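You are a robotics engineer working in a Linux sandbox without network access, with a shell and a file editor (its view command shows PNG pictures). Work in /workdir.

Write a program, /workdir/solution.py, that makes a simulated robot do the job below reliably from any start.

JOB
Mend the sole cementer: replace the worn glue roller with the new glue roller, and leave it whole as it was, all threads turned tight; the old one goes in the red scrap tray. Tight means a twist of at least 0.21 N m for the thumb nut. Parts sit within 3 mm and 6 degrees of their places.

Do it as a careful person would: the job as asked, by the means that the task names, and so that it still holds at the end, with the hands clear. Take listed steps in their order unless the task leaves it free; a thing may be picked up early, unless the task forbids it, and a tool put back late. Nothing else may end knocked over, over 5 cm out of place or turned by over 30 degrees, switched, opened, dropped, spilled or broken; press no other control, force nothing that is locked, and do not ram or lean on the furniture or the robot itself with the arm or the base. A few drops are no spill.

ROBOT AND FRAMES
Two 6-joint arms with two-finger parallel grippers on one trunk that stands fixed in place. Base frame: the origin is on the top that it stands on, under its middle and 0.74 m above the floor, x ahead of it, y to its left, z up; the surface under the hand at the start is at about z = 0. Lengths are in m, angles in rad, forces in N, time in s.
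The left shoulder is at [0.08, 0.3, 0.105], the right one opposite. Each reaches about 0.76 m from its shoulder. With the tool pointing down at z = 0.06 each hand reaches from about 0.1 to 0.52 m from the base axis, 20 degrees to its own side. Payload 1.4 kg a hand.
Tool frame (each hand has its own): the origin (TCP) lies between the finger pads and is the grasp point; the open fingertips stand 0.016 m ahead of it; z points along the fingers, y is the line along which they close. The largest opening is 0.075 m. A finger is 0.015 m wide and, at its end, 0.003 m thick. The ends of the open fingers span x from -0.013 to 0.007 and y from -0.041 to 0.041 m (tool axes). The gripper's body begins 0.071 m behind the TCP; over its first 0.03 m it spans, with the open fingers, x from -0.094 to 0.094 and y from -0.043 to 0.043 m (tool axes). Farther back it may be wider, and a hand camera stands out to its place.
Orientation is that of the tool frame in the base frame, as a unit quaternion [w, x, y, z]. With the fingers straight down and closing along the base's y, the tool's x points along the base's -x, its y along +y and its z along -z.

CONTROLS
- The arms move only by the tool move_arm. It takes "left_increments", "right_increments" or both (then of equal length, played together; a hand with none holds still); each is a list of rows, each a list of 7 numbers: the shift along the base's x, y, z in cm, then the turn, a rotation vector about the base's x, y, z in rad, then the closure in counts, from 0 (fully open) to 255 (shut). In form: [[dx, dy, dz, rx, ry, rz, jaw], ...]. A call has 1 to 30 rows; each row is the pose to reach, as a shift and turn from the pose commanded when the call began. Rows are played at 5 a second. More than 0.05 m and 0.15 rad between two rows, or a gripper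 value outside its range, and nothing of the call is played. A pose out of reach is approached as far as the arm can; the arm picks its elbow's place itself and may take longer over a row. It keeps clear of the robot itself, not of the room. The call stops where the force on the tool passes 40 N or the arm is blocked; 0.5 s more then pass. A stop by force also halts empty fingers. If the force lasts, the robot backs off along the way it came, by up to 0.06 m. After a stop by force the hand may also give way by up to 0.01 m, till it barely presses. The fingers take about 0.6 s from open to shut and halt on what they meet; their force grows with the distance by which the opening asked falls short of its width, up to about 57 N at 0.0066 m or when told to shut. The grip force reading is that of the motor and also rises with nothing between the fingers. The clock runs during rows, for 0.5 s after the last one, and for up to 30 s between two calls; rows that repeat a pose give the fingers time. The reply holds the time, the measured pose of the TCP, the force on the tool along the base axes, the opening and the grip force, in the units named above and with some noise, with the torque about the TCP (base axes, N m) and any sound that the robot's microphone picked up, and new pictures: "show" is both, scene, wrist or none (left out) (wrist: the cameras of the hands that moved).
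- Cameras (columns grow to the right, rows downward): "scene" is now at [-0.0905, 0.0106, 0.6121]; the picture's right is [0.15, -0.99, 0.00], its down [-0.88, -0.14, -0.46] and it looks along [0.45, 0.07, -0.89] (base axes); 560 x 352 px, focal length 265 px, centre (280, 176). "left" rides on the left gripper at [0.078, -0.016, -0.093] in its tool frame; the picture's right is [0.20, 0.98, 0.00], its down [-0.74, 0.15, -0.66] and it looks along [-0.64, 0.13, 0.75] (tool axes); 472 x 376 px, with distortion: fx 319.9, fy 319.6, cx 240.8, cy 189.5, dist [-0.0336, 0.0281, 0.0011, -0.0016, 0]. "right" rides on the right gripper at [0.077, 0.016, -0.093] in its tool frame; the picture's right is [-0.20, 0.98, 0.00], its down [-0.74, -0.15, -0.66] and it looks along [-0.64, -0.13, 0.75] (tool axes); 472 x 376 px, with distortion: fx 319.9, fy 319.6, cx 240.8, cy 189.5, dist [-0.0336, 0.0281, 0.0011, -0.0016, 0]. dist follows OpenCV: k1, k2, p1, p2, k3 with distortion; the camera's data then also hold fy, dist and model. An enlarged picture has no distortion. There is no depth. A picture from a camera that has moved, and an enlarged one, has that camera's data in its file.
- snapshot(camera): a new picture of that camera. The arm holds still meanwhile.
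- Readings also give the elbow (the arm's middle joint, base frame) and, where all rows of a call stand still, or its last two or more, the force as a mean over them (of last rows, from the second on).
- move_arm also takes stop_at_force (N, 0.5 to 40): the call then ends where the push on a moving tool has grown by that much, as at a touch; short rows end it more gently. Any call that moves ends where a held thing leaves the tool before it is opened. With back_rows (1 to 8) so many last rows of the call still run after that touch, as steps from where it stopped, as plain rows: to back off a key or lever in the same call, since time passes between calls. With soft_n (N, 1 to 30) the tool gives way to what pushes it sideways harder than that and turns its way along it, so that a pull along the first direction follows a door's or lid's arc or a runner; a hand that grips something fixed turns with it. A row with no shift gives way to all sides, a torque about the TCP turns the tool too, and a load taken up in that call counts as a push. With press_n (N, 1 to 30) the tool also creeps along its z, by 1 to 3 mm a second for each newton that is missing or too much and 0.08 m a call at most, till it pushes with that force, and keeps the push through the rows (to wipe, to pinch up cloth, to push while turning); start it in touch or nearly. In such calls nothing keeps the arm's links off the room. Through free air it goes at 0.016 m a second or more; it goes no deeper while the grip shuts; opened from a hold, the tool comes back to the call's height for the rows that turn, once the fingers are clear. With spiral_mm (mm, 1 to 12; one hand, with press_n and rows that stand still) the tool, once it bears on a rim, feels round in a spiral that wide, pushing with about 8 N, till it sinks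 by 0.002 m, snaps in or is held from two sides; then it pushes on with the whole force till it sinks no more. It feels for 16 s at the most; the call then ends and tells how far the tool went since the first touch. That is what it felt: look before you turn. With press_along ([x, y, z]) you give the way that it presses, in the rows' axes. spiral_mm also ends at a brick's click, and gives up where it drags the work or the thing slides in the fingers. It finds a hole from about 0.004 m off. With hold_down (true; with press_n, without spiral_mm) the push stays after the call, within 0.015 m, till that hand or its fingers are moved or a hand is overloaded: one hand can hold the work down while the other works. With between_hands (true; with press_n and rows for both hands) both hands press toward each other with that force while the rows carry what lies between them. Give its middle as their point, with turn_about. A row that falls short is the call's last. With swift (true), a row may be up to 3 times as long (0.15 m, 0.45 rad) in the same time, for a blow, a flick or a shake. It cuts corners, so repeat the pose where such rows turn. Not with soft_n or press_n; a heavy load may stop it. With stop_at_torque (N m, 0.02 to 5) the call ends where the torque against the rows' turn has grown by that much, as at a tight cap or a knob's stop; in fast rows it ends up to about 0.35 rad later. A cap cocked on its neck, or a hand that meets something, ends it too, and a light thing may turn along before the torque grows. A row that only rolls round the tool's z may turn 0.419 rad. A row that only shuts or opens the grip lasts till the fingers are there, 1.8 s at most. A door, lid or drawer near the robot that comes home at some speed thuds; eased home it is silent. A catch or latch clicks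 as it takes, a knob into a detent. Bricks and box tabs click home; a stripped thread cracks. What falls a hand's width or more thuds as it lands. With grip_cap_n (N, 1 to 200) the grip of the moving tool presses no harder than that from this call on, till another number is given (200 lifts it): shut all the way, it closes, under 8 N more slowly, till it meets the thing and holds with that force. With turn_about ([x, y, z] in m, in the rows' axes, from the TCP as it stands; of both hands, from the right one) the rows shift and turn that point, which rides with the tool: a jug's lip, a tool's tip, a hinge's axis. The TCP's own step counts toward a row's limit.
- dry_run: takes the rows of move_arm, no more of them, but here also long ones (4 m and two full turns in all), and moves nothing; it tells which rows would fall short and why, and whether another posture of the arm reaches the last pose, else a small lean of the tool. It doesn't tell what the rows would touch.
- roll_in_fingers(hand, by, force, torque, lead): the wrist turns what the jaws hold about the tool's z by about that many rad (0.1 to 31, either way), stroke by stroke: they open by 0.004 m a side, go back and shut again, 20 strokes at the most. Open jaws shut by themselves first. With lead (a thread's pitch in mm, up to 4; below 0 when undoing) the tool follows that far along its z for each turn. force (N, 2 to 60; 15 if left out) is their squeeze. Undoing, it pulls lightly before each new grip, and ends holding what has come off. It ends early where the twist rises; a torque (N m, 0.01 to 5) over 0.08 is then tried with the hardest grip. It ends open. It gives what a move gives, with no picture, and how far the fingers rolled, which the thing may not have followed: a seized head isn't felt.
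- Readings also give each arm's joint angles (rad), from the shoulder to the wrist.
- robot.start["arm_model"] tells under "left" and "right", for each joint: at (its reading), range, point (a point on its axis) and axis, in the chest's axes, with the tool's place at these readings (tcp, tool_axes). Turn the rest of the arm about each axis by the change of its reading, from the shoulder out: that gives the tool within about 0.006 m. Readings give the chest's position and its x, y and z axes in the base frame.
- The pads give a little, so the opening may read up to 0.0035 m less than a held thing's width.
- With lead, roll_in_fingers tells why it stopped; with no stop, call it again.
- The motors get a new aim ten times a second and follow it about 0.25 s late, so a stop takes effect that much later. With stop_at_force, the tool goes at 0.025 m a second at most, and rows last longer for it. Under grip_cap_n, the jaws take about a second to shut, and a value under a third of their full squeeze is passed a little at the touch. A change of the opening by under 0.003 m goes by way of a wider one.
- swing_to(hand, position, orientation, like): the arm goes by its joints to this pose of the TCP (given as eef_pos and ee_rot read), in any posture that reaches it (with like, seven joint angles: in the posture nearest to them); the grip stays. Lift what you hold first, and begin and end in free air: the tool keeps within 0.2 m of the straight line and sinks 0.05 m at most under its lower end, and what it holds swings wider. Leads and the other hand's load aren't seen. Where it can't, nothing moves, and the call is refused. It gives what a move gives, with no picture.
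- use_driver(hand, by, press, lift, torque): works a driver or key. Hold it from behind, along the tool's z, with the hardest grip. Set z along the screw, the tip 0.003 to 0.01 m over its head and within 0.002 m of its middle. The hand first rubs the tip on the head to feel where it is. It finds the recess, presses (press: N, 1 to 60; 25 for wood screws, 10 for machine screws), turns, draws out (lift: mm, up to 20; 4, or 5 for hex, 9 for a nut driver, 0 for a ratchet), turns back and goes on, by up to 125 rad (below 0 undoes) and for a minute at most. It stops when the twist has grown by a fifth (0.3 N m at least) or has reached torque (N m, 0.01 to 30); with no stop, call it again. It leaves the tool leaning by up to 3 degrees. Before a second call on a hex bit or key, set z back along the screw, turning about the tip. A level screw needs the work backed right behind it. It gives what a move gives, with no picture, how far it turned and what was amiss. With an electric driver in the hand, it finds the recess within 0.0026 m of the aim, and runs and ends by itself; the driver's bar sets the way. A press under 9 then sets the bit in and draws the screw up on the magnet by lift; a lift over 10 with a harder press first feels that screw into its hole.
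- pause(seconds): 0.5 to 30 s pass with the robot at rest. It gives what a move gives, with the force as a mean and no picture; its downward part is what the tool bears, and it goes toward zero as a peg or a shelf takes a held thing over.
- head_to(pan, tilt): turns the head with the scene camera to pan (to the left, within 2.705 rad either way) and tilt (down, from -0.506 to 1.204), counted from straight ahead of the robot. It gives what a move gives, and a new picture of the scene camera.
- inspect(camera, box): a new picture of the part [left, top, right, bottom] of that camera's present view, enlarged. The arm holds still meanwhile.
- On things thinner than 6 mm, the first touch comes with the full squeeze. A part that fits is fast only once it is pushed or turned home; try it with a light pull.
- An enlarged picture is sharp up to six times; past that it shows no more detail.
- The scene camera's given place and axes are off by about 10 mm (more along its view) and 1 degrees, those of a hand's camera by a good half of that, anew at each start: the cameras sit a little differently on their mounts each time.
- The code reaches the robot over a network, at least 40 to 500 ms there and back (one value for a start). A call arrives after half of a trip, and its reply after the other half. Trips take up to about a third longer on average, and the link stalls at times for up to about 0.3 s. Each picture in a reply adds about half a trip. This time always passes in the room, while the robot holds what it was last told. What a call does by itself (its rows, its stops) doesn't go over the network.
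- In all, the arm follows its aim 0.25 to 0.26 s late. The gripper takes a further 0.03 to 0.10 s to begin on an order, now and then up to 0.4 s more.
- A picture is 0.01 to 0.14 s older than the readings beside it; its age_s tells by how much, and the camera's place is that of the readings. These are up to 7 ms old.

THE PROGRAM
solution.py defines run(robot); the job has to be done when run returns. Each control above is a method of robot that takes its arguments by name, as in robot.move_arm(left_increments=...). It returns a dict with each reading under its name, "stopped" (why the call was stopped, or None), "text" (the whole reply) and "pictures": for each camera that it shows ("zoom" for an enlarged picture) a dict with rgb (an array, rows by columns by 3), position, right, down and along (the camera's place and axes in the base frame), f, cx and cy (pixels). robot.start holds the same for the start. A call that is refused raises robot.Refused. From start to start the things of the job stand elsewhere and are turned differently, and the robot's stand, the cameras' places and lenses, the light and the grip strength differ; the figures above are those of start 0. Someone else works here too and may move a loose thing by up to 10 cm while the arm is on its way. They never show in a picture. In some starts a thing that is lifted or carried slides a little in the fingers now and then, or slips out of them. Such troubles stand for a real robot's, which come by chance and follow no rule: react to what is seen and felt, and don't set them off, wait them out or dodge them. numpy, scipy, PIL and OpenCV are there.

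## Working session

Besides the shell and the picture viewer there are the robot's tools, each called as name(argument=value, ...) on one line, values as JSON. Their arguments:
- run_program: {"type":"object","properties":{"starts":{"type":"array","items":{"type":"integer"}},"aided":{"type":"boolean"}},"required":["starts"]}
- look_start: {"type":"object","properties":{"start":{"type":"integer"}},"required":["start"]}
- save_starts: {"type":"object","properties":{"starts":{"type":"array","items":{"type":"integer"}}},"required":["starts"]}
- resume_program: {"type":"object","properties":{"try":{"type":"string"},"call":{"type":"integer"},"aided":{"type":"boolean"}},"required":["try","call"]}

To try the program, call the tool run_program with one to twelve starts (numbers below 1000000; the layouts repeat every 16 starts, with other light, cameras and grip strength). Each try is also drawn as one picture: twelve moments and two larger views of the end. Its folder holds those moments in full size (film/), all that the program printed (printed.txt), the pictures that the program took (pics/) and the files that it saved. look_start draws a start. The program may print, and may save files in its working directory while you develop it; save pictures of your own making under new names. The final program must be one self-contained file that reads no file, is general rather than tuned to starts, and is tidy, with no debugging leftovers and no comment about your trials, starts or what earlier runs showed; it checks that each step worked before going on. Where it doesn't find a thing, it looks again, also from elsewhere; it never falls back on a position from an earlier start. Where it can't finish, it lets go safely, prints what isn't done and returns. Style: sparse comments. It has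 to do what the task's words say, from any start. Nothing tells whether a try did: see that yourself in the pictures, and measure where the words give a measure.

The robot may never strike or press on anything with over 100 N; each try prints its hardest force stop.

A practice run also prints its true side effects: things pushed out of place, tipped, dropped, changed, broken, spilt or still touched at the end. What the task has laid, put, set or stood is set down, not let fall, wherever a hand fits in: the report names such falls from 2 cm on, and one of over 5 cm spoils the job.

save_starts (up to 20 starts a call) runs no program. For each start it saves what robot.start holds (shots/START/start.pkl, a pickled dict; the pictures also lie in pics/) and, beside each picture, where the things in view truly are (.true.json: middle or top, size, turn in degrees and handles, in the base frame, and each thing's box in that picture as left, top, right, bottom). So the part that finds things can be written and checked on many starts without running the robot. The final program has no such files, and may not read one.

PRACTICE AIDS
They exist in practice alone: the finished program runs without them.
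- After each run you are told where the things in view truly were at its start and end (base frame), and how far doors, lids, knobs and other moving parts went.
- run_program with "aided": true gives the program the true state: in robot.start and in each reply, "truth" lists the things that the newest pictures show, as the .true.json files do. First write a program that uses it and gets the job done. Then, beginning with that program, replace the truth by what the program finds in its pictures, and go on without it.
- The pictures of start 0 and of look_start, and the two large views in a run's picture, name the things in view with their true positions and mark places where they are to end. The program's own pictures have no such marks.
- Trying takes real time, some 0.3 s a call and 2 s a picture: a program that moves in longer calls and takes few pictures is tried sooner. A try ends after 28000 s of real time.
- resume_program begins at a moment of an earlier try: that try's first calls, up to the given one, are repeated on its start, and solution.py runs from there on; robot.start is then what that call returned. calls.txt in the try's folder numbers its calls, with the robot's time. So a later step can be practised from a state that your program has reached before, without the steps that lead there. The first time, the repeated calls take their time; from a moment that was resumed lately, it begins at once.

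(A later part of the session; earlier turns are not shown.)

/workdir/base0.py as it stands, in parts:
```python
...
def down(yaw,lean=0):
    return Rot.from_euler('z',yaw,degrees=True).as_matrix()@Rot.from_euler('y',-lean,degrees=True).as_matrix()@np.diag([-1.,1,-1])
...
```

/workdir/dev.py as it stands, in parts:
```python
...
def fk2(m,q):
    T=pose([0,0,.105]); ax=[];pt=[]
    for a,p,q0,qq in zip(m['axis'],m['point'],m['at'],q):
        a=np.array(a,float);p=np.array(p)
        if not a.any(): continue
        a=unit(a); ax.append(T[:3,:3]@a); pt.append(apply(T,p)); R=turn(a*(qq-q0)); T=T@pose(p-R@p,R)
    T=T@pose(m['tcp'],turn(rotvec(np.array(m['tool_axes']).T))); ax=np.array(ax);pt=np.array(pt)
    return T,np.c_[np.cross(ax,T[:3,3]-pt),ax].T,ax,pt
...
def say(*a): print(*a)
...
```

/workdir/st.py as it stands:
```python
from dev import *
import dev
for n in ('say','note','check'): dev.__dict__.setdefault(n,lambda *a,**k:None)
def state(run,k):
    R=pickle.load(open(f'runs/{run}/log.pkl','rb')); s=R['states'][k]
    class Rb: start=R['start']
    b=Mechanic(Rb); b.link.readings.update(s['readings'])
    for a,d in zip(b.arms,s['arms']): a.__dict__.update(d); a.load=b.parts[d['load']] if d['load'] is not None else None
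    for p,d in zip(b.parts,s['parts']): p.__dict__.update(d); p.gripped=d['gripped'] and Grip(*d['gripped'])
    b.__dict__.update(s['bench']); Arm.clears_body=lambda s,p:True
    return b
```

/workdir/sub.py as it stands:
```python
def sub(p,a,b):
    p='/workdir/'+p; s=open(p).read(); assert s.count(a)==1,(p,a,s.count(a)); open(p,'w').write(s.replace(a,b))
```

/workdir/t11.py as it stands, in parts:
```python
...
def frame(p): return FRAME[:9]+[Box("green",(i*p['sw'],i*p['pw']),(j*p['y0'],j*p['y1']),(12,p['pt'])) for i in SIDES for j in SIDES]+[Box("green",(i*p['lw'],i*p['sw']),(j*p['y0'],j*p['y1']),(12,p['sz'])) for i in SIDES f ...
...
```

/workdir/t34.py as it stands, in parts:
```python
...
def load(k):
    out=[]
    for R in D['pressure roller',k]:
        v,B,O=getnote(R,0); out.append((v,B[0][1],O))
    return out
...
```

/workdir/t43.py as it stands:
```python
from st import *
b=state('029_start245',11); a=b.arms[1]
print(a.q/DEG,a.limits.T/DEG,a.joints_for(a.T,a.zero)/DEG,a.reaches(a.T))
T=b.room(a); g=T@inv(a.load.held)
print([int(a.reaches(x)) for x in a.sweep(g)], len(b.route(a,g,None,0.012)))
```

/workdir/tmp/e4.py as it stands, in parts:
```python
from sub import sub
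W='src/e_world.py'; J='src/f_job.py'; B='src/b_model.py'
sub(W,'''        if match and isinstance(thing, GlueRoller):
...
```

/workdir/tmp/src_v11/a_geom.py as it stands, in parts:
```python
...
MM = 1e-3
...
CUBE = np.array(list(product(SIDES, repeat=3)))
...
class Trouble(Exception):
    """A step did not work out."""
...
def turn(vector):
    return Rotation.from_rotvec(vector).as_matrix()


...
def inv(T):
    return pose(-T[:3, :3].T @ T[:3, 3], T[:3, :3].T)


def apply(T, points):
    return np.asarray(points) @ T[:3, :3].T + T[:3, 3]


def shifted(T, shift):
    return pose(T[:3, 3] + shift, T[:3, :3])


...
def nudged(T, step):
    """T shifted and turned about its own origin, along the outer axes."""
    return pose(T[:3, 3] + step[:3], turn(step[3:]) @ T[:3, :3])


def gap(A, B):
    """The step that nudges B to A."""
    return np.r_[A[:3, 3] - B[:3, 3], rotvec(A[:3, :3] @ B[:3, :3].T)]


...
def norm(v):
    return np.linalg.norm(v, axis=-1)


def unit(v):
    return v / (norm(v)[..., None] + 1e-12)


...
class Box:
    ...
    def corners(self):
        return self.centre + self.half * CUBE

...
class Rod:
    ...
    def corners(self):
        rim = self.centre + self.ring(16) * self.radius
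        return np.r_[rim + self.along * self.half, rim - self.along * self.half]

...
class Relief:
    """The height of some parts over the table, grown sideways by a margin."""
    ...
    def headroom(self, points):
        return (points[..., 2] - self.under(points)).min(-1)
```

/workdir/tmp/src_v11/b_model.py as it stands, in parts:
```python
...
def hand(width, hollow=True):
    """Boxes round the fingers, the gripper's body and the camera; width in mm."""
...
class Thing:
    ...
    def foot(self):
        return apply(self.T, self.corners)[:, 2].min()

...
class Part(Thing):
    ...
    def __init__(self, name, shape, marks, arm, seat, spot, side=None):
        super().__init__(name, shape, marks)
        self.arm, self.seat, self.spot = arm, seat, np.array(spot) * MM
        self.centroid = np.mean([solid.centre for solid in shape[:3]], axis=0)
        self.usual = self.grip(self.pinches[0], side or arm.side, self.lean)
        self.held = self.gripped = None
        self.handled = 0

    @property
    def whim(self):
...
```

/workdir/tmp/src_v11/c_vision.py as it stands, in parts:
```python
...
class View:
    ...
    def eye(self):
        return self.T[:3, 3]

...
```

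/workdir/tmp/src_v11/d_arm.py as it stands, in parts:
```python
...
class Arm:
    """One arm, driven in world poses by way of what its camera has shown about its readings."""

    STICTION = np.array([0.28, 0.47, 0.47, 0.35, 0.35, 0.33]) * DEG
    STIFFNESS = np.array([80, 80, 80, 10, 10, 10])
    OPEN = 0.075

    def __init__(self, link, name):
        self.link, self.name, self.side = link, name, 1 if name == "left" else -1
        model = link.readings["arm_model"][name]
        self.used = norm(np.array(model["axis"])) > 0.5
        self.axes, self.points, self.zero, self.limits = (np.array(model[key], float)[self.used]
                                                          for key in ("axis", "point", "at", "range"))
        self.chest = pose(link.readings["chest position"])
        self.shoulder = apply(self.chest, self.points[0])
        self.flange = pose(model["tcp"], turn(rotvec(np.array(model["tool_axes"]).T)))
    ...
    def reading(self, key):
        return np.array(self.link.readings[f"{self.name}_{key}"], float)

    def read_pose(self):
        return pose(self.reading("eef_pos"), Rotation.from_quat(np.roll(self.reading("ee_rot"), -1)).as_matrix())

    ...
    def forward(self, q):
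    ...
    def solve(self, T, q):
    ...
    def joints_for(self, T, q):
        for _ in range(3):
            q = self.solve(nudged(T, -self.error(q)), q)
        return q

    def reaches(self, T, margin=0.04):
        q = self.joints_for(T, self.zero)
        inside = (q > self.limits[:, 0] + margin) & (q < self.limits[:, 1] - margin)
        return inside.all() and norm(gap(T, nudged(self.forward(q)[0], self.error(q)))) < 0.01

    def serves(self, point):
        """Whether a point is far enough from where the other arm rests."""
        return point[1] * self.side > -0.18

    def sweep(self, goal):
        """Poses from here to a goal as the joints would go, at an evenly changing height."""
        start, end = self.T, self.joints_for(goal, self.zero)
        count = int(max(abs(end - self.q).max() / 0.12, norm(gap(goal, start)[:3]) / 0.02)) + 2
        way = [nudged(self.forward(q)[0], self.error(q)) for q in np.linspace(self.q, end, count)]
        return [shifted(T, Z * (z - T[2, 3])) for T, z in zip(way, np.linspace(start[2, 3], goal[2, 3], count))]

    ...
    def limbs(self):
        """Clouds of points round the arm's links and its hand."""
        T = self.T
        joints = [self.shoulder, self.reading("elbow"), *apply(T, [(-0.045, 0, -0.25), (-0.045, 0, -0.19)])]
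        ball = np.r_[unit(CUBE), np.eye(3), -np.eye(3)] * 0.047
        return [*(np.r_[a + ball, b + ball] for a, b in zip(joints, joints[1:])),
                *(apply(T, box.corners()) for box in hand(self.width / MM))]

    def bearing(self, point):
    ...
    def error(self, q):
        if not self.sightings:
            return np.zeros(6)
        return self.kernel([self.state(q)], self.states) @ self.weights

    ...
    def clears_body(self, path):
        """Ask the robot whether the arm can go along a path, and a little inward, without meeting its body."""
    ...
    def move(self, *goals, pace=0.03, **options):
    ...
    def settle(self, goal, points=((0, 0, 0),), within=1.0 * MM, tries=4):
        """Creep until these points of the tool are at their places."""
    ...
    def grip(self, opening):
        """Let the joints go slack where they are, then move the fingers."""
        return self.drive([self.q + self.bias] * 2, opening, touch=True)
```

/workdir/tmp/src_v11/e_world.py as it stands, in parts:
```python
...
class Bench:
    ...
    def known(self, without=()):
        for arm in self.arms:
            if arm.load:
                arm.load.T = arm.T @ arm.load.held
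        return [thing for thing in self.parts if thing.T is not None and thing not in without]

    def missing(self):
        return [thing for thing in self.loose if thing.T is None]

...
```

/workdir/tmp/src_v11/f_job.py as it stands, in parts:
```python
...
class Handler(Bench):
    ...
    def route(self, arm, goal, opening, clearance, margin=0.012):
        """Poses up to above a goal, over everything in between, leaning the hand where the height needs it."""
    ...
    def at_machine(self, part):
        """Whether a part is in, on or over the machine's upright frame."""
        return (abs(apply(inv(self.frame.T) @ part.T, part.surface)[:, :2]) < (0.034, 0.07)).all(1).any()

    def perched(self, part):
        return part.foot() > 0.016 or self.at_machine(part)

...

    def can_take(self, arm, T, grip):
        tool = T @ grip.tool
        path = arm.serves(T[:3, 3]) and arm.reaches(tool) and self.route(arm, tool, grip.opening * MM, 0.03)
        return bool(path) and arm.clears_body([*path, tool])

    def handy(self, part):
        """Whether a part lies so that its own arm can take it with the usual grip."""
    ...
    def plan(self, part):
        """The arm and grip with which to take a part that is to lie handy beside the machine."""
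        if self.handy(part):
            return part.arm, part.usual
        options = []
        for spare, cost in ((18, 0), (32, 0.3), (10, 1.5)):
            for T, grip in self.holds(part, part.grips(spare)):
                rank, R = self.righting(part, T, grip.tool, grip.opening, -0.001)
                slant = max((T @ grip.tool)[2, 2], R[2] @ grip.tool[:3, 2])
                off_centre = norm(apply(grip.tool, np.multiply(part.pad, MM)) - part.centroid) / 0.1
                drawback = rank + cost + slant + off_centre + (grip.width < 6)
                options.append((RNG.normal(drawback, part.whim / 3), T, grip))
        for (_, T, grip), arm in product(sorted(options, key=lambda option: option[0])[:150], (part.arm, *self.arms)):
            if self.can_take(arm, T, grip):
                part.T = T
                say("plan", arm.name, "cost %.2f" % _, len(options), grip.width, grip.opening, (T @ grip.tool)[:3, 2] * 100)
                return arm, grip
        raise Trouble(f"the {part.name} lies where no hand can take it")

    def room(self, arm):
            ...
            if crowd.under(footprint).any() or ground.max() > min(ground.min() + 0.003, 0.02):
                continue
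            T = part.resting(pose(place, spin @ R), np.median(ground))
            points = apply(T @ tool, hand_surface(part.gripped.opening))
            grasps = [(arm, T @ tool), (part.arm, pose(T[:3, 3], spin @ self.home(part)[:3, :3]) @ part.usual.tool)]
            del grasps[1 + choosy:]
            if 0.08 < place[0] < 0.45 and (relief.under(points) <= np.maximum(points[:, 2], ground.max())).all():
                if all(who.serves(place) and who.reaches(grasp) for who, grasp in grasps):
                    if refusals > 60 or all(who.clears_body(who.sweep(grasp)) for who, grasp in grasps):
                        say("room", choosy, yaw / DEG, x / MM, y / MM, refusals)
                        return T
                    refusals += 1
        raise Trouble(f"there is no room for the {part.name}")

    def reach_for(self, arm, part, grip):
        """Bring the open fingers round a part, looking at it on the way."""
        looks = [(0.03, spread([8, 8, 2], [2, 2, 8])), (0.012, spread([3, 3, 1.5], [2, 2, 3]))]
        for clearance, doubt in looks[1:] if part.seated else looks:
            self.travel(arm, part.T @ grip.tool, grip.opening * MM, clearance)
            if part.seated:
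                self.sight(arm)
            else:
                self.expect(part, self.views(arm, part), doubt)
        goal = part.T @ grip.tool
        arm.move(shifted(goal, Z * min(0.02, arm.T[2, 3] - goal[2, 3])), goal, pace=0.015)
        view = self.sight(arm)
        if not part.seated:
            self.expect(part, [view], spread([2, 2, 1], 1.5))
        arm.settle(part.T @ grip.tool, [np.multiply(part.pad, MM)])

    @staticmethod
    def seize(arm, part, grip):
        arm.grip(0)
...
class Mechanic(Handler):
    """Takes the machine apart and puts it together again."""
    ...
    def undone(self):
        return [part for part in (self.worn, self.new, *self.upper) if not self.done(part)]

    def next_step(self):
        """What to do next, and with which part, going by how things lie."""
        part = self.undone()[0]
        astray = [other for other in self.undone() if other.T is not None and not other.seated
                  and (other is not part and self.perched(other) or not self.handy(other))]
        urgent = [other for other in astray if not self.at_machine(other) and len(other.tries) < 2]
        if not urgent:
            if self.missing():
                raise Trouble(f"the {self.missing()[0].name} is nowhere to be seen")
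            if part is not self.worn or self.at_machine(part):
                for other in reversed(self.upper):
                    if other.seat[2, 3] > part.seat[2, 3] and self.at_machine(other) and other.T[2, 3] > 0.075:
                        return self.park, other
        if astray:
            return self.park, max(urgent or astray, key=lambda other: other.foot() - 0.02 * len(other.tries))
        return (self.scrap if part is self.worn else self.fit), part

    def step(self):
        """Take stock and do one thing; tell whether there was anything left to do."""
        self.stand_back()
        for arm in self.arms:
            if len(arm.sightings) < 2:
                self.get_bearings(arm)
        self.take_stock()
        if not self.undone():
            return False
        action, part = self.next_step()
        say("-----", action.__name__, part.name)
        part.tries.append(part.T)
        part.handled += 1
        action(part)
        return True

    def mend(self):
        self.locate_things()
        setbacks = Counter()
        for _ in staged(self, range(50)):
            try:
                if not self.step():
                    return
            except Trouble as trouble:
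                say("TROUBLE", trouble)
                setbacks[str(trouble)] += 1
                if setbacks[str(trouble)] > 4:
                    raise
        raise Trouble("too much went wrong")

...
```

```bash
cd /workdir && python3 - <<'E'
from sub import sub
# (A) a wrist at its end does not block every route
sub('src/d_arm.py','''        """Poses from here to a goal as the joints would go, at an evenly changing height."""
        start, end = self.T, self.joints_for(goal, self.zero)
        count = int(max(abs(end - self.q).max() / 0.12, norm(gap(goal, start)[:3]) / 0.02)) + 2
        way = [nudged(self.forward(q)[0], self.error(q)) for q in np.linspace(self.q, end, count)]
''','''        """Poses from here, the wrist eased off its end, to a goal as the joints would go; the height changes evenly."""
        start, end = self.T, self.joints_for(goal, self.zero)
        eased = np.r_[self.q[:5], np.clip(self.q[5], *self.limits[5] + (0.08, -0.08))]
        count = int(max(abs(end - eased).max() / 0.12, norm(gap(goal, start)[:3]) / 0.02)) + 2
        way = [nudged(self.forward(q)[0], self.error(q)) for q in np.linspace(eased, end, count)]
''')
# (D) the wrist's motor
sub('src/d_arm.py','''        ball = np.r_[unit(CUBE), np.eye(3), -np.eye(3)] * 0.047
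        return [*(np.r_[a + ball, b + ball] for a, b in zip(joints, joints[1:])),
                *(apply(T, box.corners()) for box in hand(self.width / MM))]
''','''        return [*(np.r_[a + 0.047 * self.BALL, b + 0.047 * self.BALL] for a, b in zip(joints, joints[1:])),
                *(apply(T, box.corners()) for box in hand(self.width / MM))]

    def wrist(self, T):
        """Points round the motor that stands out from the wrist, with the tool at T."""
        outward = turn(Z * self.joints_for(T, self.zero)[5]) @ -X
        return apply(T, (-0.044, 0, -0.166) + 0.075 * outward + 0.045 * self.BALL)
''')
sub('src/d_arm.py','''    OPEN = 0.075
''','''    OPEN = 0.075
    BALL = np.r_[unit(CUBE), np.eye(3), -np.eye(3)]
''')
E
sed -n '/^class Relief/,/^class /p' src/*.py | head -40
cat > t50.py <<'E'
from st import *
import re
for d in sys.argv[1:]:
    R=pickle.load(open('runs/'+d+'/log.pkl','rb')); S=R['states']; out=[]
    for k in list(S)[1:-1][:20]:
        class Rb: start=R['start']
        b=Mechanic(Rb); s=S[k]
        for a,x in zip(b.arms,s['arms']): a.__dict__.update(x); a.load=None
        for p,x in zip(b.parts,s['parts']): p.T=x['T']
        rel=Relief(b.known()); best=(9,)
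        for i in range(s['call'],S[k+1]['call']):
            n,kw,q=R['log'][i]
            if n=='move_arm' and (i%2 or 'leant' in q['text']):
                a=b.arms['right_increments' in kw]; b.link.readings.update(q); a.q=a.solve(a.read_pose(),a.reading('joint angles')[a.used])
                h=rel.headroom(a.wrist(a.T)); best=min(best,(h,))
                if 'leant' in q['text']: out.append('L%.0f'%(h/MM))
        out.append('%.0f'%(best[0]/MM))
    T,J,ax,pt=fk2(R['start']['arm_model']['right'],[0,.4,0,1.2,1.4,1.5,.7])
    print(d,' '.join(out))
print(apply(inv(T),pt[4])/MM)
E
OMP_NUM_THREADS=1 python3 t50.py 029_start251 019_start218 019_start213 029_start247 029_start249 029_start245 029_start246 021_start231
```

```text
class Relief:
    """The height of some parts over the table, grown sideways by a margin."""

    CELL, CORNER, SIZE = 0.002, (-0.3, -0.7), np.array([550, 700])

    def __init__(self, parts, margin=CELL):
        heights = np.zeros(self.SIZE, np.float32)
        for part in parts:
            points = apply(part.T, part.surface)
            np.maximum.at(heights, self.cells(points), points[:, 2].astype(np.float32))
        size = 2 * round(margin / self.CELL) + 1
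        self.heights = cv2.dilate(heights, cv2.getStructuringElement(cv2.MORPH_ELLIPSE, (size, size)))

    def cells(self, points):
        index = np.clip(np.rint((points[..., :2] - self.CORNER) / self.CELL), 0, self.SIZE - 1).astype(int)
        return index[..., 0], index[..., 1]

    def under(self, points):
        return self.heights[self.cells(points)]

    def headroom(self, points):
        return (points[..., 2] - self.under(points)).min(-1)


# ---------------------------------------------------------------- the things, in mm

COLOURS = dict(wood=(140, 98, 58), green=(62, 112, 82), plate=(190, 187, 182), black=(38, 37, 36),
               steel=(135, 130, 125), brass=(130, 82, 18), blue=(58, 92, 118), orange=(225, 95, 28),
               worn=(105, 85, 55), beech=(165, 120, 70), red=(180, 40, 32), paper=(200, 190, 172), hole=(6, 6, 6))

# The machine's origin is on the table under the rollers' middle; y runs along them to the motor.
FRAME = [Box("green", (-60, 135), (-105, 145), (0, 12), bevel=2.5),
         Box("plate", (-57, -39), (-50, 50), (12, 12.3)),
         Box("blue", (15.5, 56), (89, 136), (12, 58.7), bevel=3),
         Rod("blue", 0, (56, 111), 20, (113.3, 36.3)),
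         Box("steel", (-34, 34), (-58, 58), (12, 25), bevel=3, traced=False),
         *[Rod("steel", 2, (12, 14.5), 4.6, (x, y)) for x in (-48.8, 124) for y in (-93.7, 133.8)],
         *[Box("green", (i * 12.5, i * 36), (j * 60, j * 72), (12, 118)) for i in SIDES for j in SIDES],
         *[Box("green", (i * 8.5, i * 12.5), (j * 60, j * 72), (12, 64)) for i in SIDES for j in SIDES],
         *[Box("green", (-8.5, 8.5), (j * 60, j * 72), (12, 44)) for j in SIDES],
029_start251 150 172 139 194 129 101 146 L-18 L-21 L-21 L-23 L-28 L-26 -28 L-30 -30 134 94 91 96 171 196 140 147 157 151
019_start218 151 159 139 137 298 209 142 127 L31 L31 L30 L30 L28 L29 L29 L52 28 140 94 170 143 139 169 149 204 67 131 41
019_start213 156 172 137 195 46 128 92 95 174 9000 99 141 170 160 L57 L57 L-52 L58 L58 L164 -52 147 141
029_start247 146 173 139 153 128 108 94 172 152 140 169 147 141
029_start249 147 172 140 97 130 93 95 173 180 96 141 177 146 139
029_start245 156 158 104 138 134 129 109 95 172 141 9000 9000 9000
029_start246 137 173 139 118 126 92 96 173 132 150 116 143 169 144 155 165
021_start231 145 176 142 143 127 93 95 171 144 141 181 145 150
[ -74.2    25.44 -166.37]
```

```bash
cd /workdir && python3 - <<'E'
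from sub import sub
sub('src/d_arm.py','''        return [*(np.r_[a + 0.047 * self.BALL, b + 0.047 * self.BALL] for a, b in zip(joints, joints[1:])),
                *(apply(T, box.corners()) for box in hand(self.width / MM))]

    def wrist(self, T):
        """Points round the motor that stands out from the wrist, with the tool at T."""
        outward = turn(Z * self.joints_for(T, self.zero)[5]) @ -X
        return apply(T, (-0.044, 0, -0.166) + 0.075 * outward + 0.045 * self.BALL)
''','''        ball = np.r_[unit(CUBE), np.eye(3), -np.eye(3)] * 0.047
        return [*(np.r_[a + ball, b + ball] for a, b in zip(joints, joints[1:])),
                *(apply(T, box.corners()) for box in hand(self.width / MM))]

    def wrist_motor(self, T):
        """Where the motor that stands out from the wrist is, with the tool at T."""
        outward = turn(Z * self.side * self.joints_for(T, self.zero)[5]) @ -X
        return apply(T, (-0.044, 0, -0.166) + 0.075 * outward)
''')
sub('src/d_arm.py','''    BALL = np.r_[unit(CUBE), np.eye(3), -np.eye(3)]
''','')
sub('src/f_job.py','''    def can_take(self, arm, T, grip):
        tool = T @ grip.tool
        path = arm.serves(T[:3, 3]) and arm.reaches(tool) and self.route(arm, tool, grip.opening * MM, 0.03)
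        return bool(path) and arm.clears_body([*path, tool])
''','''    def unhindered(self, arm, path, spare=0.045):
        """Whether the arm itself has room on a path and at its end."""
        motor = arm.wrist_motor(path[-1])
        nearest = min(norm(thing.surface - apply(inv(thing.T), motor)).min() for thing in self.known([arm.load]))
        return nearest > spare and arm.clears_body(path)

    def can_take(self, arm, T, grip, spare=0.045):
        tool = T @ grip.tool
        path = arm.serves(T[:3, 3]) and arm.reaches(tool) and self.route(arm, tool, grip.opening * MM, 0.03)
        return bool(path) and self.unhindered(arm, [*path, tool], spare)
''')
E
sed -i 's/h=rel.headroom(a.wrist(a.T));/h=min(norm(t.surface-apply(inv(t.T),a.wrist_motor(a.T))).min() for t in b.known());/' t50.py; OMP_NUM_THREADS=1 python3 t50.py 029_start251 019_start218 018_start201 029_start247 029_start249 029_start245 029_start246 029_start255 029_start244 029_start253 023_start238 023_start237
```

```text
029_start251 138 142 131 163 172 104 85 L37 L34 L32 L31 L31 L33 31 L29 29 129 128 126 120 174 164 131 116 140 137
019_start218 131 147 164 151 273 168 124 140 L21 L20 L20 L20 L20 L21 L21 L35 20 129 119 143 125 125 153 133 214 83 135 66
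018_start201 227 128 140 145 132 119 175 147 129 117 L32 L31 L26 L26 L26 L26 L26 L30 26 123 34 120 135 118 135 155 120 122
029_start247 126 145 133 132 146 142 119 149 131 138 150 124 128
029_start249 122 148 133 95 146 130 120 163 172 96 136 160 122 127
029_start245 134 191 133 134 121 171 144 120 176 102 9000 9000 9000
029_start246 122 144 134 111 140 126 120 143 148 129 112 136 150 125 121 172
029_start255 113 147 135 110 118 127 121 126 111 133 97 72 111 135 154 119 141 125 116
029_start244 125 146 134 105 173 146 129 120 153 102 104 135 152 123 120
029_start253 138 147 131 161 161 152 129 118 299 155 138 123 129 129 153 142 144
023_start238 138 140 132 125 137 126 157 202 112 135 166 120 150 161 174 125 135 129 147 135
023_start237 149 148 132 137 158 146 120 164 140 133 112 157 132 152 151 155
[ -74.12   25.48 -166.29]
```

```bash
cd /workdir && python3 - <<'E'
from sub import sub
f='src/f_job.py'
sub(f,'''    def unhindered(self, arm, path, spare=0.045):
        """Whether the arm itself has room on a path and at its end."""
        motor = arm.wrist_motor(path[-1])
        nearest = min(norm(thing.surface - apply(inv(thing.T), motor)).min() for thing in self.known([arm.load]))
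        return nearest > spare and arm.clears_body(path)

    def can_take(self, arm, T, grip, spare=0.045):
        tool = T @ grip.tool
        path = arm.serves(T[:3, 3]) and arm.reaches(tool) and self.route(arm, tool, grip.opening * MM, 0.03)
        return bool(path) and self.unhindered(arm, [*path, tool], spare)
''','''    def unhindered(self, arm, path, choosy=True):
        """Whether the arm has room along a path, and its wrist at the end of it."""
        motor = arm.wrist_motor(path[-1])
        nearest = min(norm(apply(thing.T, thing.surface) - motor).min() for thing in self.known([arm.load]))
        return nearest > (0.048 if choosy else 0.028) and arm.clears_body(path)

    def can_take(self, arm, T, grip, choosy=True):
        tool = T @ grip.tool
        path = arm.serves(T[:3, 3]) and arm.reaches(tool) and self.route(arm, tool, grip.opening * MM, 0.03)
        return bool(path) and self.unhindered(arm, [*path, tool], choosy)
''')
sub(f,'''        for (_, T, grip), arm in product(sorted(options, key=lambda option: option[0])[:150], (part.arm, *self.arms)):
            if self.can_take(arm, T, grip):
''','''        options.sort(key=lambda option: option[0])
        for choosy, (_, T, grip), arm in product((True, False), options[:150], self.arms[::part.arm.side]):
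            if self.can_take(arm, T, grip, choosy):
''')
sub(f,'''all(who.clears_body(who.sweep(grasp)) for who, grasp in grasps)''','''all(self.unhindered(who, who.sweep(grasp)) for who, grasp in grasps)''')
# (C)
sub(f,'''        goal = part.T @ grip.tool
        arm.move(shifted(goal, Z * min(0.02, arm.T[2, 3] - goal[2, 3])), goal, pace=0.015)
''','''        goal, bias = part.T @ grip.tool, arm.bias
        arm.move(shifted(goal, Z * min(0.02, arm.T[2, 3] - goal[2, 3])), goal, pace=0.015)
''')
sub(f,'''        arm.settle(part.T @ grip.tool, [np.multiply(part.pad, MM)])
''','''        arm.settle(part.T @ grip.tool, [np.multiply(part.pad, MM)])
        if norm(gap(part.T @ grip.tool, arm.T)[:3]) > 0.002:    # the hand rests on something, and that is no bias
            arm.bias = bias
''')
# (B)
s=open(f).read(); a=s.index('    def next_step(self):'); b=s.index('    def step(self):')
s=s[:a]+'''    def strays(self, part):
        """The parts to lay handy before work goes on with this one: the uppermost and the displaced first."""
        def priority(other):
            displaced = norm((inv(self.frame.T) @ other.T)[:2, 3] - other.spot) > 0.015
            return other.foot() + 0.02 * displaced - 0.02 * len(other.tries) - 0.003 * part.detours[other]

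        strays = [other for other in self.undone() if other.T is not None and not other.seated
                  and (other is part or self.at_machine(other) or part.detours[other] < 4)
                  and (self.perched(other) or not self.handy(other))]
        return [] if strays == [part] and self.handy(part) else sorted(strays, key=priority, reverse=True)

    def covers(self, part):
        """The parts that have to come off the machine before this one can go in or out, from the top down."""
        if part is self.worn and not self.at_machine(part):
            return []
        return [other for other in reversed(self.upper)
                if other.seat[2, 3] > part.seat[2, 3] and self.at_machine(other) and other.T[2, 3] > 0.075]

    def in_the_way(self, part):
        """The parts to park before work can go on with this one, which may itself be among them."""
        strays = self.strays(part)
        urgent = [other for other in strays if not self.at_machine(other) and len(other.tries) < 2]
        if not self.missing():
            return urgent + self.covers(part) + strays if self.covers(part) else strays
        if not urgent:
            raise Trouble(f"the {self.missing()[0].name} is nowhere to be seen")
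        return urgent

'''+s[b:]
open(f,'w').write(s)
sub(f,'''return urgent + self.covers(part) + strays if self.covers(part) else strays''','''return urgent + self.covers(part) if self.covers(part) else strays''')
sub(f,'''        action, part = self.next_step()
        say("-----", action.__name__, part.name)
        part.tries.append(part.T)
        part.handled += 1
''','''        due = self.undone()[0]
        first = self.in_the_way(due)
        action, part = (self.park, first[0]) if first else (self.scrap if due is self.worn else self.fit, due)
        say("-----", action.__name__, part.name)
        due.detours[part] += 1
        part.tries.append(part.T)
        part.handled += 1
''')
sub(f,'''                setbacks[str(trouble)] += 1
                if setbacks[str(trouble)] > 4:
''','''                setback = str(trouble), *self.undone()[:1]
                setbacks[setback] += 1
                if setbacks[setback] > 4:
''')
sub('src/b_model.py','''        self.handled = 0
''','''        self.handled = 0
        self.detours = Counter()    # how often each part was handled while this one was due
''')
E
sed -n 1,200p fake.py | cut -c1-220 | head -120
```

```text
# crude kinematic stand-in for logic tests:  python3 fake.py START [drop spec ...]
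from dev import *
import json,traceback
np.set_printoptions(precision=1,suppress=True,linewidth=200)
def note(kind,name,match,T=None,*a):
    if kind not in('sight','watch') or match<.5: print('  ',kind,name,'%.2f'%match,mmdeg(gap(T,np.eye(4))) if T is not None else '')
def render(T,f,c,size,bodies):
    W,H=size; v=View.__new__(View); v.T=T; v.f=f; v.centre=np.array(c)-.5
    S=2; px=np.stack(np.meshgrid((np.arange(W*S)+.5)/S-.5,(np.arange(H*S)+.5)/S-.5),-1)
    img=np.tile(np.float32(COLOURS['wood']),(H*S,W*S,1)); dep=np.full((H*S,W*S),9.)
    for sh,B in bodies:
        for s in sh:
            P=apply(B,s.corners()); z=apply(inv(T),P)[:,2]
            if z.max()<.01: continue
            p=v.project(P)*S; lo=np.clip(p.min(0)-4,0,[W*S,H*S]).astype(int); hi=np.clip(p.max(0)+6,0,[W*S,H*S]).astype(int)
            if (hi<=lo).any(): continue
            sl=np.s_[lo[1]:hi[1],lo[0]:hi[0]]; r=v.rays(px[sl].reshape(-1,2))
            d,n=s.hit((v.eye-B[:3,3])@B[:3,:3],r@B[:3,:3]); d=d.reshape(dep[sl].shape); n=(n@B[:3,:3].T).reshape(*d.shape,3)
            m=d<dep[sl]; dep[sl][m]=d[m]; img[sl][m]=np.float32(COLOURS[s.colour])*(0.8+.25*(n[m]@unit(np.array([-.3,.4,1]))))[:,None]
    img=cv2.resize(img,size,interpolation=cv2.INTER_AREA)
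    return v,img
class Fake:
    class Refused(Exception): pass
    def __init__(s,k):
        s.start=pickle.load(open(f'shots/{k}/start.pkl','rb')); s.w=w=Mechanic(s); s.n=0
        tr={t['name']:t for t in json.load(open(f'shots/{k}/pics/000_scene.true.json'))['things']}
        w.frame.T=M0
        for p in (w.worn,*w.upper): p.T=w.home(p)
        w.cradle.T=pose((.269,-.206,0)); w.new.T=pose((.269,-.206,.03))
        t=tr['scrap tray']; w.tray.T=pose((*t['centre'][:2],0),turn(Z*(t['yaw']+90)*DEG))
        t=tr['leaflet']; w.leaflet.T=pose(t['centre'],turn(Z*(t['yaw']+90)*DEG)@turn(-Y*54*DEG))
        s.turns={n:0. for n in w.nuts}; s.cmd={a:a.read_pose() for a in w.arms}; s.at=dict(s.cmd); s.wd={a:.075 for a in w.arms}; s.hold={a:None for a in w.arms}
        s.head=View(s.start['pictures']['scene']).read
        s.mount={a:inv(a.read_pose())@View(s.start['pictures'][a.name]).read for a in w.arms}
        s.hook=lambda s,a:None; s.tz={a:0 for a in w.arms}
    def pic(s,T,f,c,size,arm=None):
        v,img=render(T,f,c,size,[(p.shape,p.T) for p in s.w.parts])
        if arm:
            for pts in fingers(s.wd[arm]): cv2.fillPoly(img,[np.int32(v.project(apply(s.at[arm],pts*MM))*16)],(30,30,30),cv2.LINE_AA,4)
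        img=np.clip(img+np.random.normal(0,2,img.shape),0,255).astype(np.uint8); s.last=img
        return dict(rgb=img,position=T[:3,3],right=T[:3,0],down=T[:3,1],along=T[:3,2],f=f,cx=c[0],cy=c[1])
    def reply(s,stopped=None,text='',**pics):
        r=dict(stopped=stopped,text=text,pictures=pics); s.n+=1
        for a in s.w.arms:
            T=s.at[a]; r[a.name+'_eef_pos']=T[:3,3]; r[a.name+'_ee_rot']=np.roll(Rotation.from_matrix(T[:3,:3]).as_quat(),1)
            r[a.name+'_width']=s.wd[a]; r[a.name+'_joint angles']=np.insert(a.q,2,0); r[a.name+'_ft_torque']=[0,0,s.tz[a]]
        return r
    def head_to(s,pan,tilt):
        R=turn(Z*pan)@turn(Y*tilt)@np.array([-Y,-Z,X]).T; s.head=pose(s.head[:3,3],R)
        return s.reply(scene=s.pic(s.head,265,(280,176),(560,352)))
    def inspect(s,camera,box):
        k=560/(box[2]-box[0]); return s.reply(zoom=s.pic(s.head,265*k,((280-box[0])*k,(176-box[1])*k),(560,352)))
    def dry_run(s,**k): return dict(stopped=None,text='every row is in reach')
    def snapshot(s,camera):
        a=s.w.arms[camera=='right']; return s.reply(**{camera:s.pic(s.at[a]@s.mount[a],320,(240,189),(472,376),a)})
    def move_arm(s,left_increments=None,right_increments=None,**o):
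        w=s.w; a=w.arms[left_increments is None]; rows=np.array(left_increments or right_increments); assert 0<len(rows)<=30,len(rows)
        c0=s.cmd[a]; stop=None; text=''; jaw=.075*(1-rows[-1,6]/255); p=s.hold[a]
        if p and jaw>s.wd[a]:
            s.hold[a]=None
            if not(p in s.turns and s.turns[p]<6):
                m=w.misfit(p)
                if norm(m[:2])<.004 and p not in s.turns: p.T=p.aligned(w.home(p),p.T)
                else:
                    down=min(p.lies,key=lambda l:p.T[2,:3]@l); T0=p.T
                    if p in s.turns and abs(p.T[2,2])<.5: down=unit(-p.T[2,:3]*[1,1,0])
                    p.T=pose(p.T[:3,3],swing(p.T[:3,:3]@down,-Z)@p.T[:3,:3]); p.T=shifted(p.T,-Z*Relief(w.known([p])).headroom(apply(p.T,p.surface)))
                    print('      SIM released',p.name,'moved',mmdeg(gap(p.T,T0)),'at',p.T[:3,3]/MM,'down',down)
            p=None
        if not p:
            s.wd[a]=jaw
            if jaw==0:
                for q in w.loose[1:]:
                    L=apply(inv(s.at[a])@q.T,q.surface); m=(L[:,0]>-.013)&(L[:,0]<.006)&(abs(L[:,1])<.037)&(abs(L[:,2]-.005)<.01)
                    if m.any() and not(p and q.T[2,3]<p.T[2,3]):
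                        s.wd[a]=np.ptp(L[m,1])-.0003; s.hold[a]=p=q; q.held=inv(s.at[a])@q.T
                        if q not in s.turns or s.turns[q]>=6: print('      SIM grip',q.name,'off %.1f'%((L[m,1].max()+L[m,1].min())/2/MM))
        rel=Relief([t for t in w.known([p])],0)
        for r in rows:
            T=s.cmd[a]=nudged(c0,r[:6]*[.01,.01,.01,1,1,1]); s.tz[a]=0
            aim=a.solve(T,a.q); T=a.forward(aim-np.clip(aim-a.q,-a.STICTION,a.STICTION))[0]
            if p:
                N=T@p.held; H=w.home(p); near=norm((N-H)[:2,3])<.005
                if p in s.turns and near and (s.turns[p]<6 or N[2,3]<H[2,3]+.0076):
                    d=yaw_of(N@inv(p.T))/2/np.pi; s.turns[p]=min(s.turns[p]+d,6); s.tz[a]=max(0,-s.turns[p])*360*.025
                    T=shifted(T,H[:3,3]+Z*s.turns[p]*.00125-N[:3,3])
                    if o.get('stop_at_torque') and s.tz[a]>.12: stop='torque'
                elif near: T=shifted(T,Z*max(0,H[2,3]-N[2,3]))
                else:
                    h=rel.headroom(apply(N,p.surface))
                    if h<-.009: print('      SIM load hits',p.name,h)
                    T=shifted(T,Z*max(0,-h))
                p.T=T@p.held
            h=rel.headroom(apply(T,hand_surface(round(s.wd[a]/MM))))
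            if h<-.001: print('      SIM hand hits %.1f'%(h/MM),T[:3,3]/MM)
            a.q=a.solve(T,a.q)
            if (a.q<a.limits[:,0]).any() or (a.q>a.limits[:,1]).any(): print('      SIM out of reach',a.q,T[:3,3]/MM)
            s.at[a]=T
            if p and s.hook(s,a): s.hold[a]=None; s.wd[a]=0; stop='left the tool'
            if stop: s.cmd[a]=T; break
        return s.reply(stop,text)
def staged(b,r):
    for k in r: yield k
import dev; dev.note=note; dev.staged=staged
def dropper(specs):
    # spec: (index in loose, min z, position, rotvec deg)
    def hook(s,a):
        p=s.hold[a]
        for sp in specs:
            if s.w.loose[sp[0]] is p and norm((p.T-s.w.home(p))[:2,3])>.03:
                specs.remove(sp); p.T=pose(np.r_[np.array(sp[1])*MM,.3],turn(Z*sp[3]*DEG)@swing(unit(np.array(sp[2],float)),-Z)); p.T=shifted(p.T,-Z*Relief(s.w.known([p])).headroom(apply(p.T,p.surface))); print('      SI
    return hook
if __name__=='__main__':
    r=Fake(sys.argv[1]); r.hook=dropper([eval(x) for x in sys.argv[2:]]); t=time.time(); run(r); print('calls',r.n,'time',time.time()-t)
```

```bash
cd /workdir && sed -i 's/arm.T)\[:3\]) > 0.002:    # the hand rests/arm.T)[:3]) > 0.003:    # the hand rests/' src/f_job.py && export OMP_NUM_THREADS=1 && python3 t43.py | tail -1 && (timeout 560 python3 fake.py 8 "(1,(272,70),(0,0,-1),30)" > tmp/f1.txt 2>&1 & timeout 560 python3 fake.py 5 "(3,(215,-120),(0,-0.64,0.77),200)" "(7,(280,80),(0,0,-1),0)" > tmp/f2.txt 2>&1; wait); for f in tmp/f1.txt tmp/f2.txt; do grep -E "^-----|TROUB|calls|Trace|Error|finished|replaced|hits|reach" $f | cut -c1-60 | sed 's/----- //' | uniq -c | awk '{$1=$1};1' | tr '\n' ';' | cut -c1-1500; echo; done
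```

```text
[1, 1, 1, 1, 1, 1, 1, 1, 1, 1, 1, 1, 1, 1, 1, 1, 1, 1, 1, 1, 1, 1, 1, 1] 27
2 park thumb nut;1 park bridge plate;1 park pressure roller;1 SIM load hits pressure roller -0.016245594584522863;1 SIM hand hits -2.4 [ 166.5 -179.5 38.2];2 park gap block;1 SIM load hits gap block -0.02913715786991085;1 SIM load hits gap block -0.01944159042697094;1 scrap worn glue roller;1 SIM load hits worn glue roller -0.0619040059186651;1 SIM load hits worn glue roller -0.05764950663605781;1 SIM load hits worn glue roller -0.05162840160593343;1 SIM load hits worn glue roller -0.026903481406034824;1 SIM load hits worn glue roller -0.00938454475127666;1 SIM load hits worn glue roller -0.01626804573721921;1 SIM load hits worn glue roller -0.023762048411197625;1 SIM load hits worn glue roller -0.031229659359415088;1 SIM load hits worn glue roller -0.028406910081481163;1 SIM load hits worn glue roller -0.033847865923107956;1 SIM load hits worn glue roller -0.010019943074046564;1 SIM load hits worn glue roller -0.016713126289185073;1 SIM load hits worn glue roller -0.014833848818051179;1 SIM load hits worn glue roller -0.01861287107945611;1 TROUBLE the worn glue roller slipped out of the fingers;1 park worn glue roller;1 scrap worn glue roller;1 fit new glue roller;2 fit gap block;1 fit pressure roller;1 fit bridge plate;2 fit thumb nut;1 The glue roller is replaced, both thumb nuts are tight and t;1 calls 789 time 168.47772789001465;

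2 park thumb nut;1 TROUBLE the thumb nut slipped out of the fingers;1 park bridge plate;1 park pressure roller;1 SIM load hits pressure roller -0.0162539440847492;1 SIM hand hits -2.4 [ 166.4 -179.6 38.2];2 park gap block;1 SIM load hits gap block -0.028913298227219095;1 SIM load hits gap block -0.019270815203894787;1 TROUBLE the gap block slipped out of the fingers;2 park gap block;5 TROUBLE there is no room for the gap block;1 Not finished: there is no room for the gap block. Not in pla;1 calls 375 time 161.9506709575653;
```

```bash
cd /workdir && grep -E "^-----|TROUB|room|plan|SIM (rel|drop|grip|DROP)|SIM [a-z]* *thumb" tmp/f2.txt | cut -c1-190 | head -40; grep -n -B6 -A3 "SIM load hits pressure" tmp/f1.txt | cut -c1-150; grep -n -B4 -A3 "SIM load hits gap" tmp/f1.txt | cut -c1-150
```

```text
----- park thumb nut
room True 0.0 0.0 0.0 0
      SIM released thumb nut moved [ 0.   0.  -0.   0.3 -0.1  0. ] at [345.3 -74.5   7.6] down [-0. -0. -1.]
----- park thumb nut
room True 0.0 10.016675001984412 0.0 0
      SIM DROP thumb nut [280.   80.   19.6]
TROUBLE the thumb nut slipped out of the fingers
----- park bridge plate
      SIM grip bridge plate off 0.3
room True 0.0 88.81059821876235 0.0 0
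      SIM released bridge plate moved [ 0.   0.  -0.4  0.1 -0.4 -0. ] at [363.9  66.5  14. ] down [-0. -0. -1.]
----- park pressure roller
      SIM grip pressure roller off -0.2
room True 0.0 0.0 0.0 0
      SIM released pressure roller moved [ 0.   0.  -0.1 -0.1  0.1  0. ] at [ 175.4 -164.3   17. ] down [-0. -0. -1.]
----- park gap block
      SIM grip gap block off 0.7
room True 0.0 0.0 88.81059821876235 0
      SIM released gap block moved [ 0.   0.  -0.1  0.2  0.3  0. ] at [348.1 197.8  30. ] down [-0. -0. -1.]
----- park gap block
      SIM grip gap block off -0.1
room True 0.0 0.0 0.0 0
      SIM DROP gap block [ 215.  -120.    48.1]
TROUBLE the gap block slipped out of the fingers
----- park gap block
plan left cost 3.21 165 52 70 [  9.7 -26.9 -95.8]
      SIM grip gap block off 0.2
room False 150.0 -237.556795320023 75.85837018395337 0
      SIM released gap block moved [ 0.   0.   0.   0.1 -0.1  0. ] at [109.9 -89.   31. ] down [-0. -1. -0.]
----- park gap block
plan left cost 0.81 399 3 21 [-69.6 -32.2 -64.2]
      SIM grip gap block off -0.3
TROUBLE there is no room for the gap block
TROUBLE there is no room for the gap block
TROUBLE there is no room for the gap block
TROUBLE there is no room for the gap block
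TROUBLE there is no room for the gap block
      SIM released gap block moved [ 0.   0.  -0.4  1.   0.2 -0. ] at [110.6 -92.4  31. ] down [-0. -1. -0.]
Not finished: there is no room for the gap block. Not in place or not tight: worn glue roller, new glue roller, gap block, gap block, pressure roller, bridge plate, thumb nut, thumb nut.
106-   measure thumb nut n=47 0.83 [-0.1  0.   0.  -0.  -0.   0. ]
107-   measure thumb nut n=45 0.82 [-0.  0.  0. -0. -0. -0.]
108------ park pressure roller
109-travel right top 170 end 144
110-      SIM grip pressure roller off -0.2
111-seized pressure roller 0.03370541732961711 0.2
112:      SIM load hits pressure roller -0.016245594584522863
113-lift [ 2.9  8.6 16.8  2.6 -0.8  0. ] [ 1.3 -0.1  0.6] 0.03370541732961711
114-lift [ 2.8  8.5  9.8  2.6 -0.9  0. ] [ 1.3 -0.1  0.6] 0.03370541732961711
115-lift [ 2.4  7.  10.5  2.7 -0.9  0. ] [ 1.3 -0.1  0.6] 0.03370541732961711
160-travel right top 168 end 153
161-      SIM grip gap block off -0.1
162-seized gap block 0.0027423232413940945 0.2
163-lift [ 1.3  2.7  0.8  0.5 -0.2 -0. ] [ 1.3 -0.1  0.6] 0.0027423232413940945
164:      SIM load hits gap block -0.02913715786991085
165:      SIM load hits gap block -0.01944159042697094
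166-lift [ 1.6  3.3  5.5  0.8 -0.4 -0. ] [ 1.3 -0.1  0.6] 0.0027423232413940945
167-lift [ 1.5  3.1  2.8  0.9 -0.4 -0. ] [ 1.3 -0.1  0.6] 0.0027423232413940945
168-lift [ 1.2  2.4  1.8  0.7 -0.3 -0. ] [ 1.3 -0.1  0.6] 0.0027423232413940945
```

```bash
cd /workdir && ls && wc -l src/*.py solution.py && cmp solution.py tmp/solution_v10.py && echo same
```

```text
__pycache__
base0.py
build.sh
crop.py
dev.py
devfoot.py
drop.py
errs.py
exp.py
fake.py
kin.py
lg.sh
lint.py
mont.py
pics
pm.py
rd.py
res.py
resume.py
runs
shots
show.py
solution.py
src
st.py
start0
steps.py
story.py
strip.py
sub.py
t1.py
t10.py
t11.py
t12.py
t13.py
t14.py
t15.py
t16.py
t17.py
t18.py
t19.py
t2.py
t20.py
t21.py
t22.py
t23.py
t24.py
t25.py
t26.py
t27.py
t28.py
t29.py
t3.py
t30.py
t31.py
t32.py
t33.py
t34.py
t35.py
t36.py
t4.py
t40.py
t41.py
t42.py
t43.py
t44.py
t45.py
t46.py
t47.py
t48.py
t49.py
t5.py
t50.py
t6.py
t7.py
t8.py
t9.py
tmp
zoom.py
   248 src/a_geom.py
   249 src/b_model.py
   226 src/c_vision.py
   238 src/d_arm.py
   293 src/e_world.py
   590 src/f_job.py
  1771 solution.py
  3615 total
same
```

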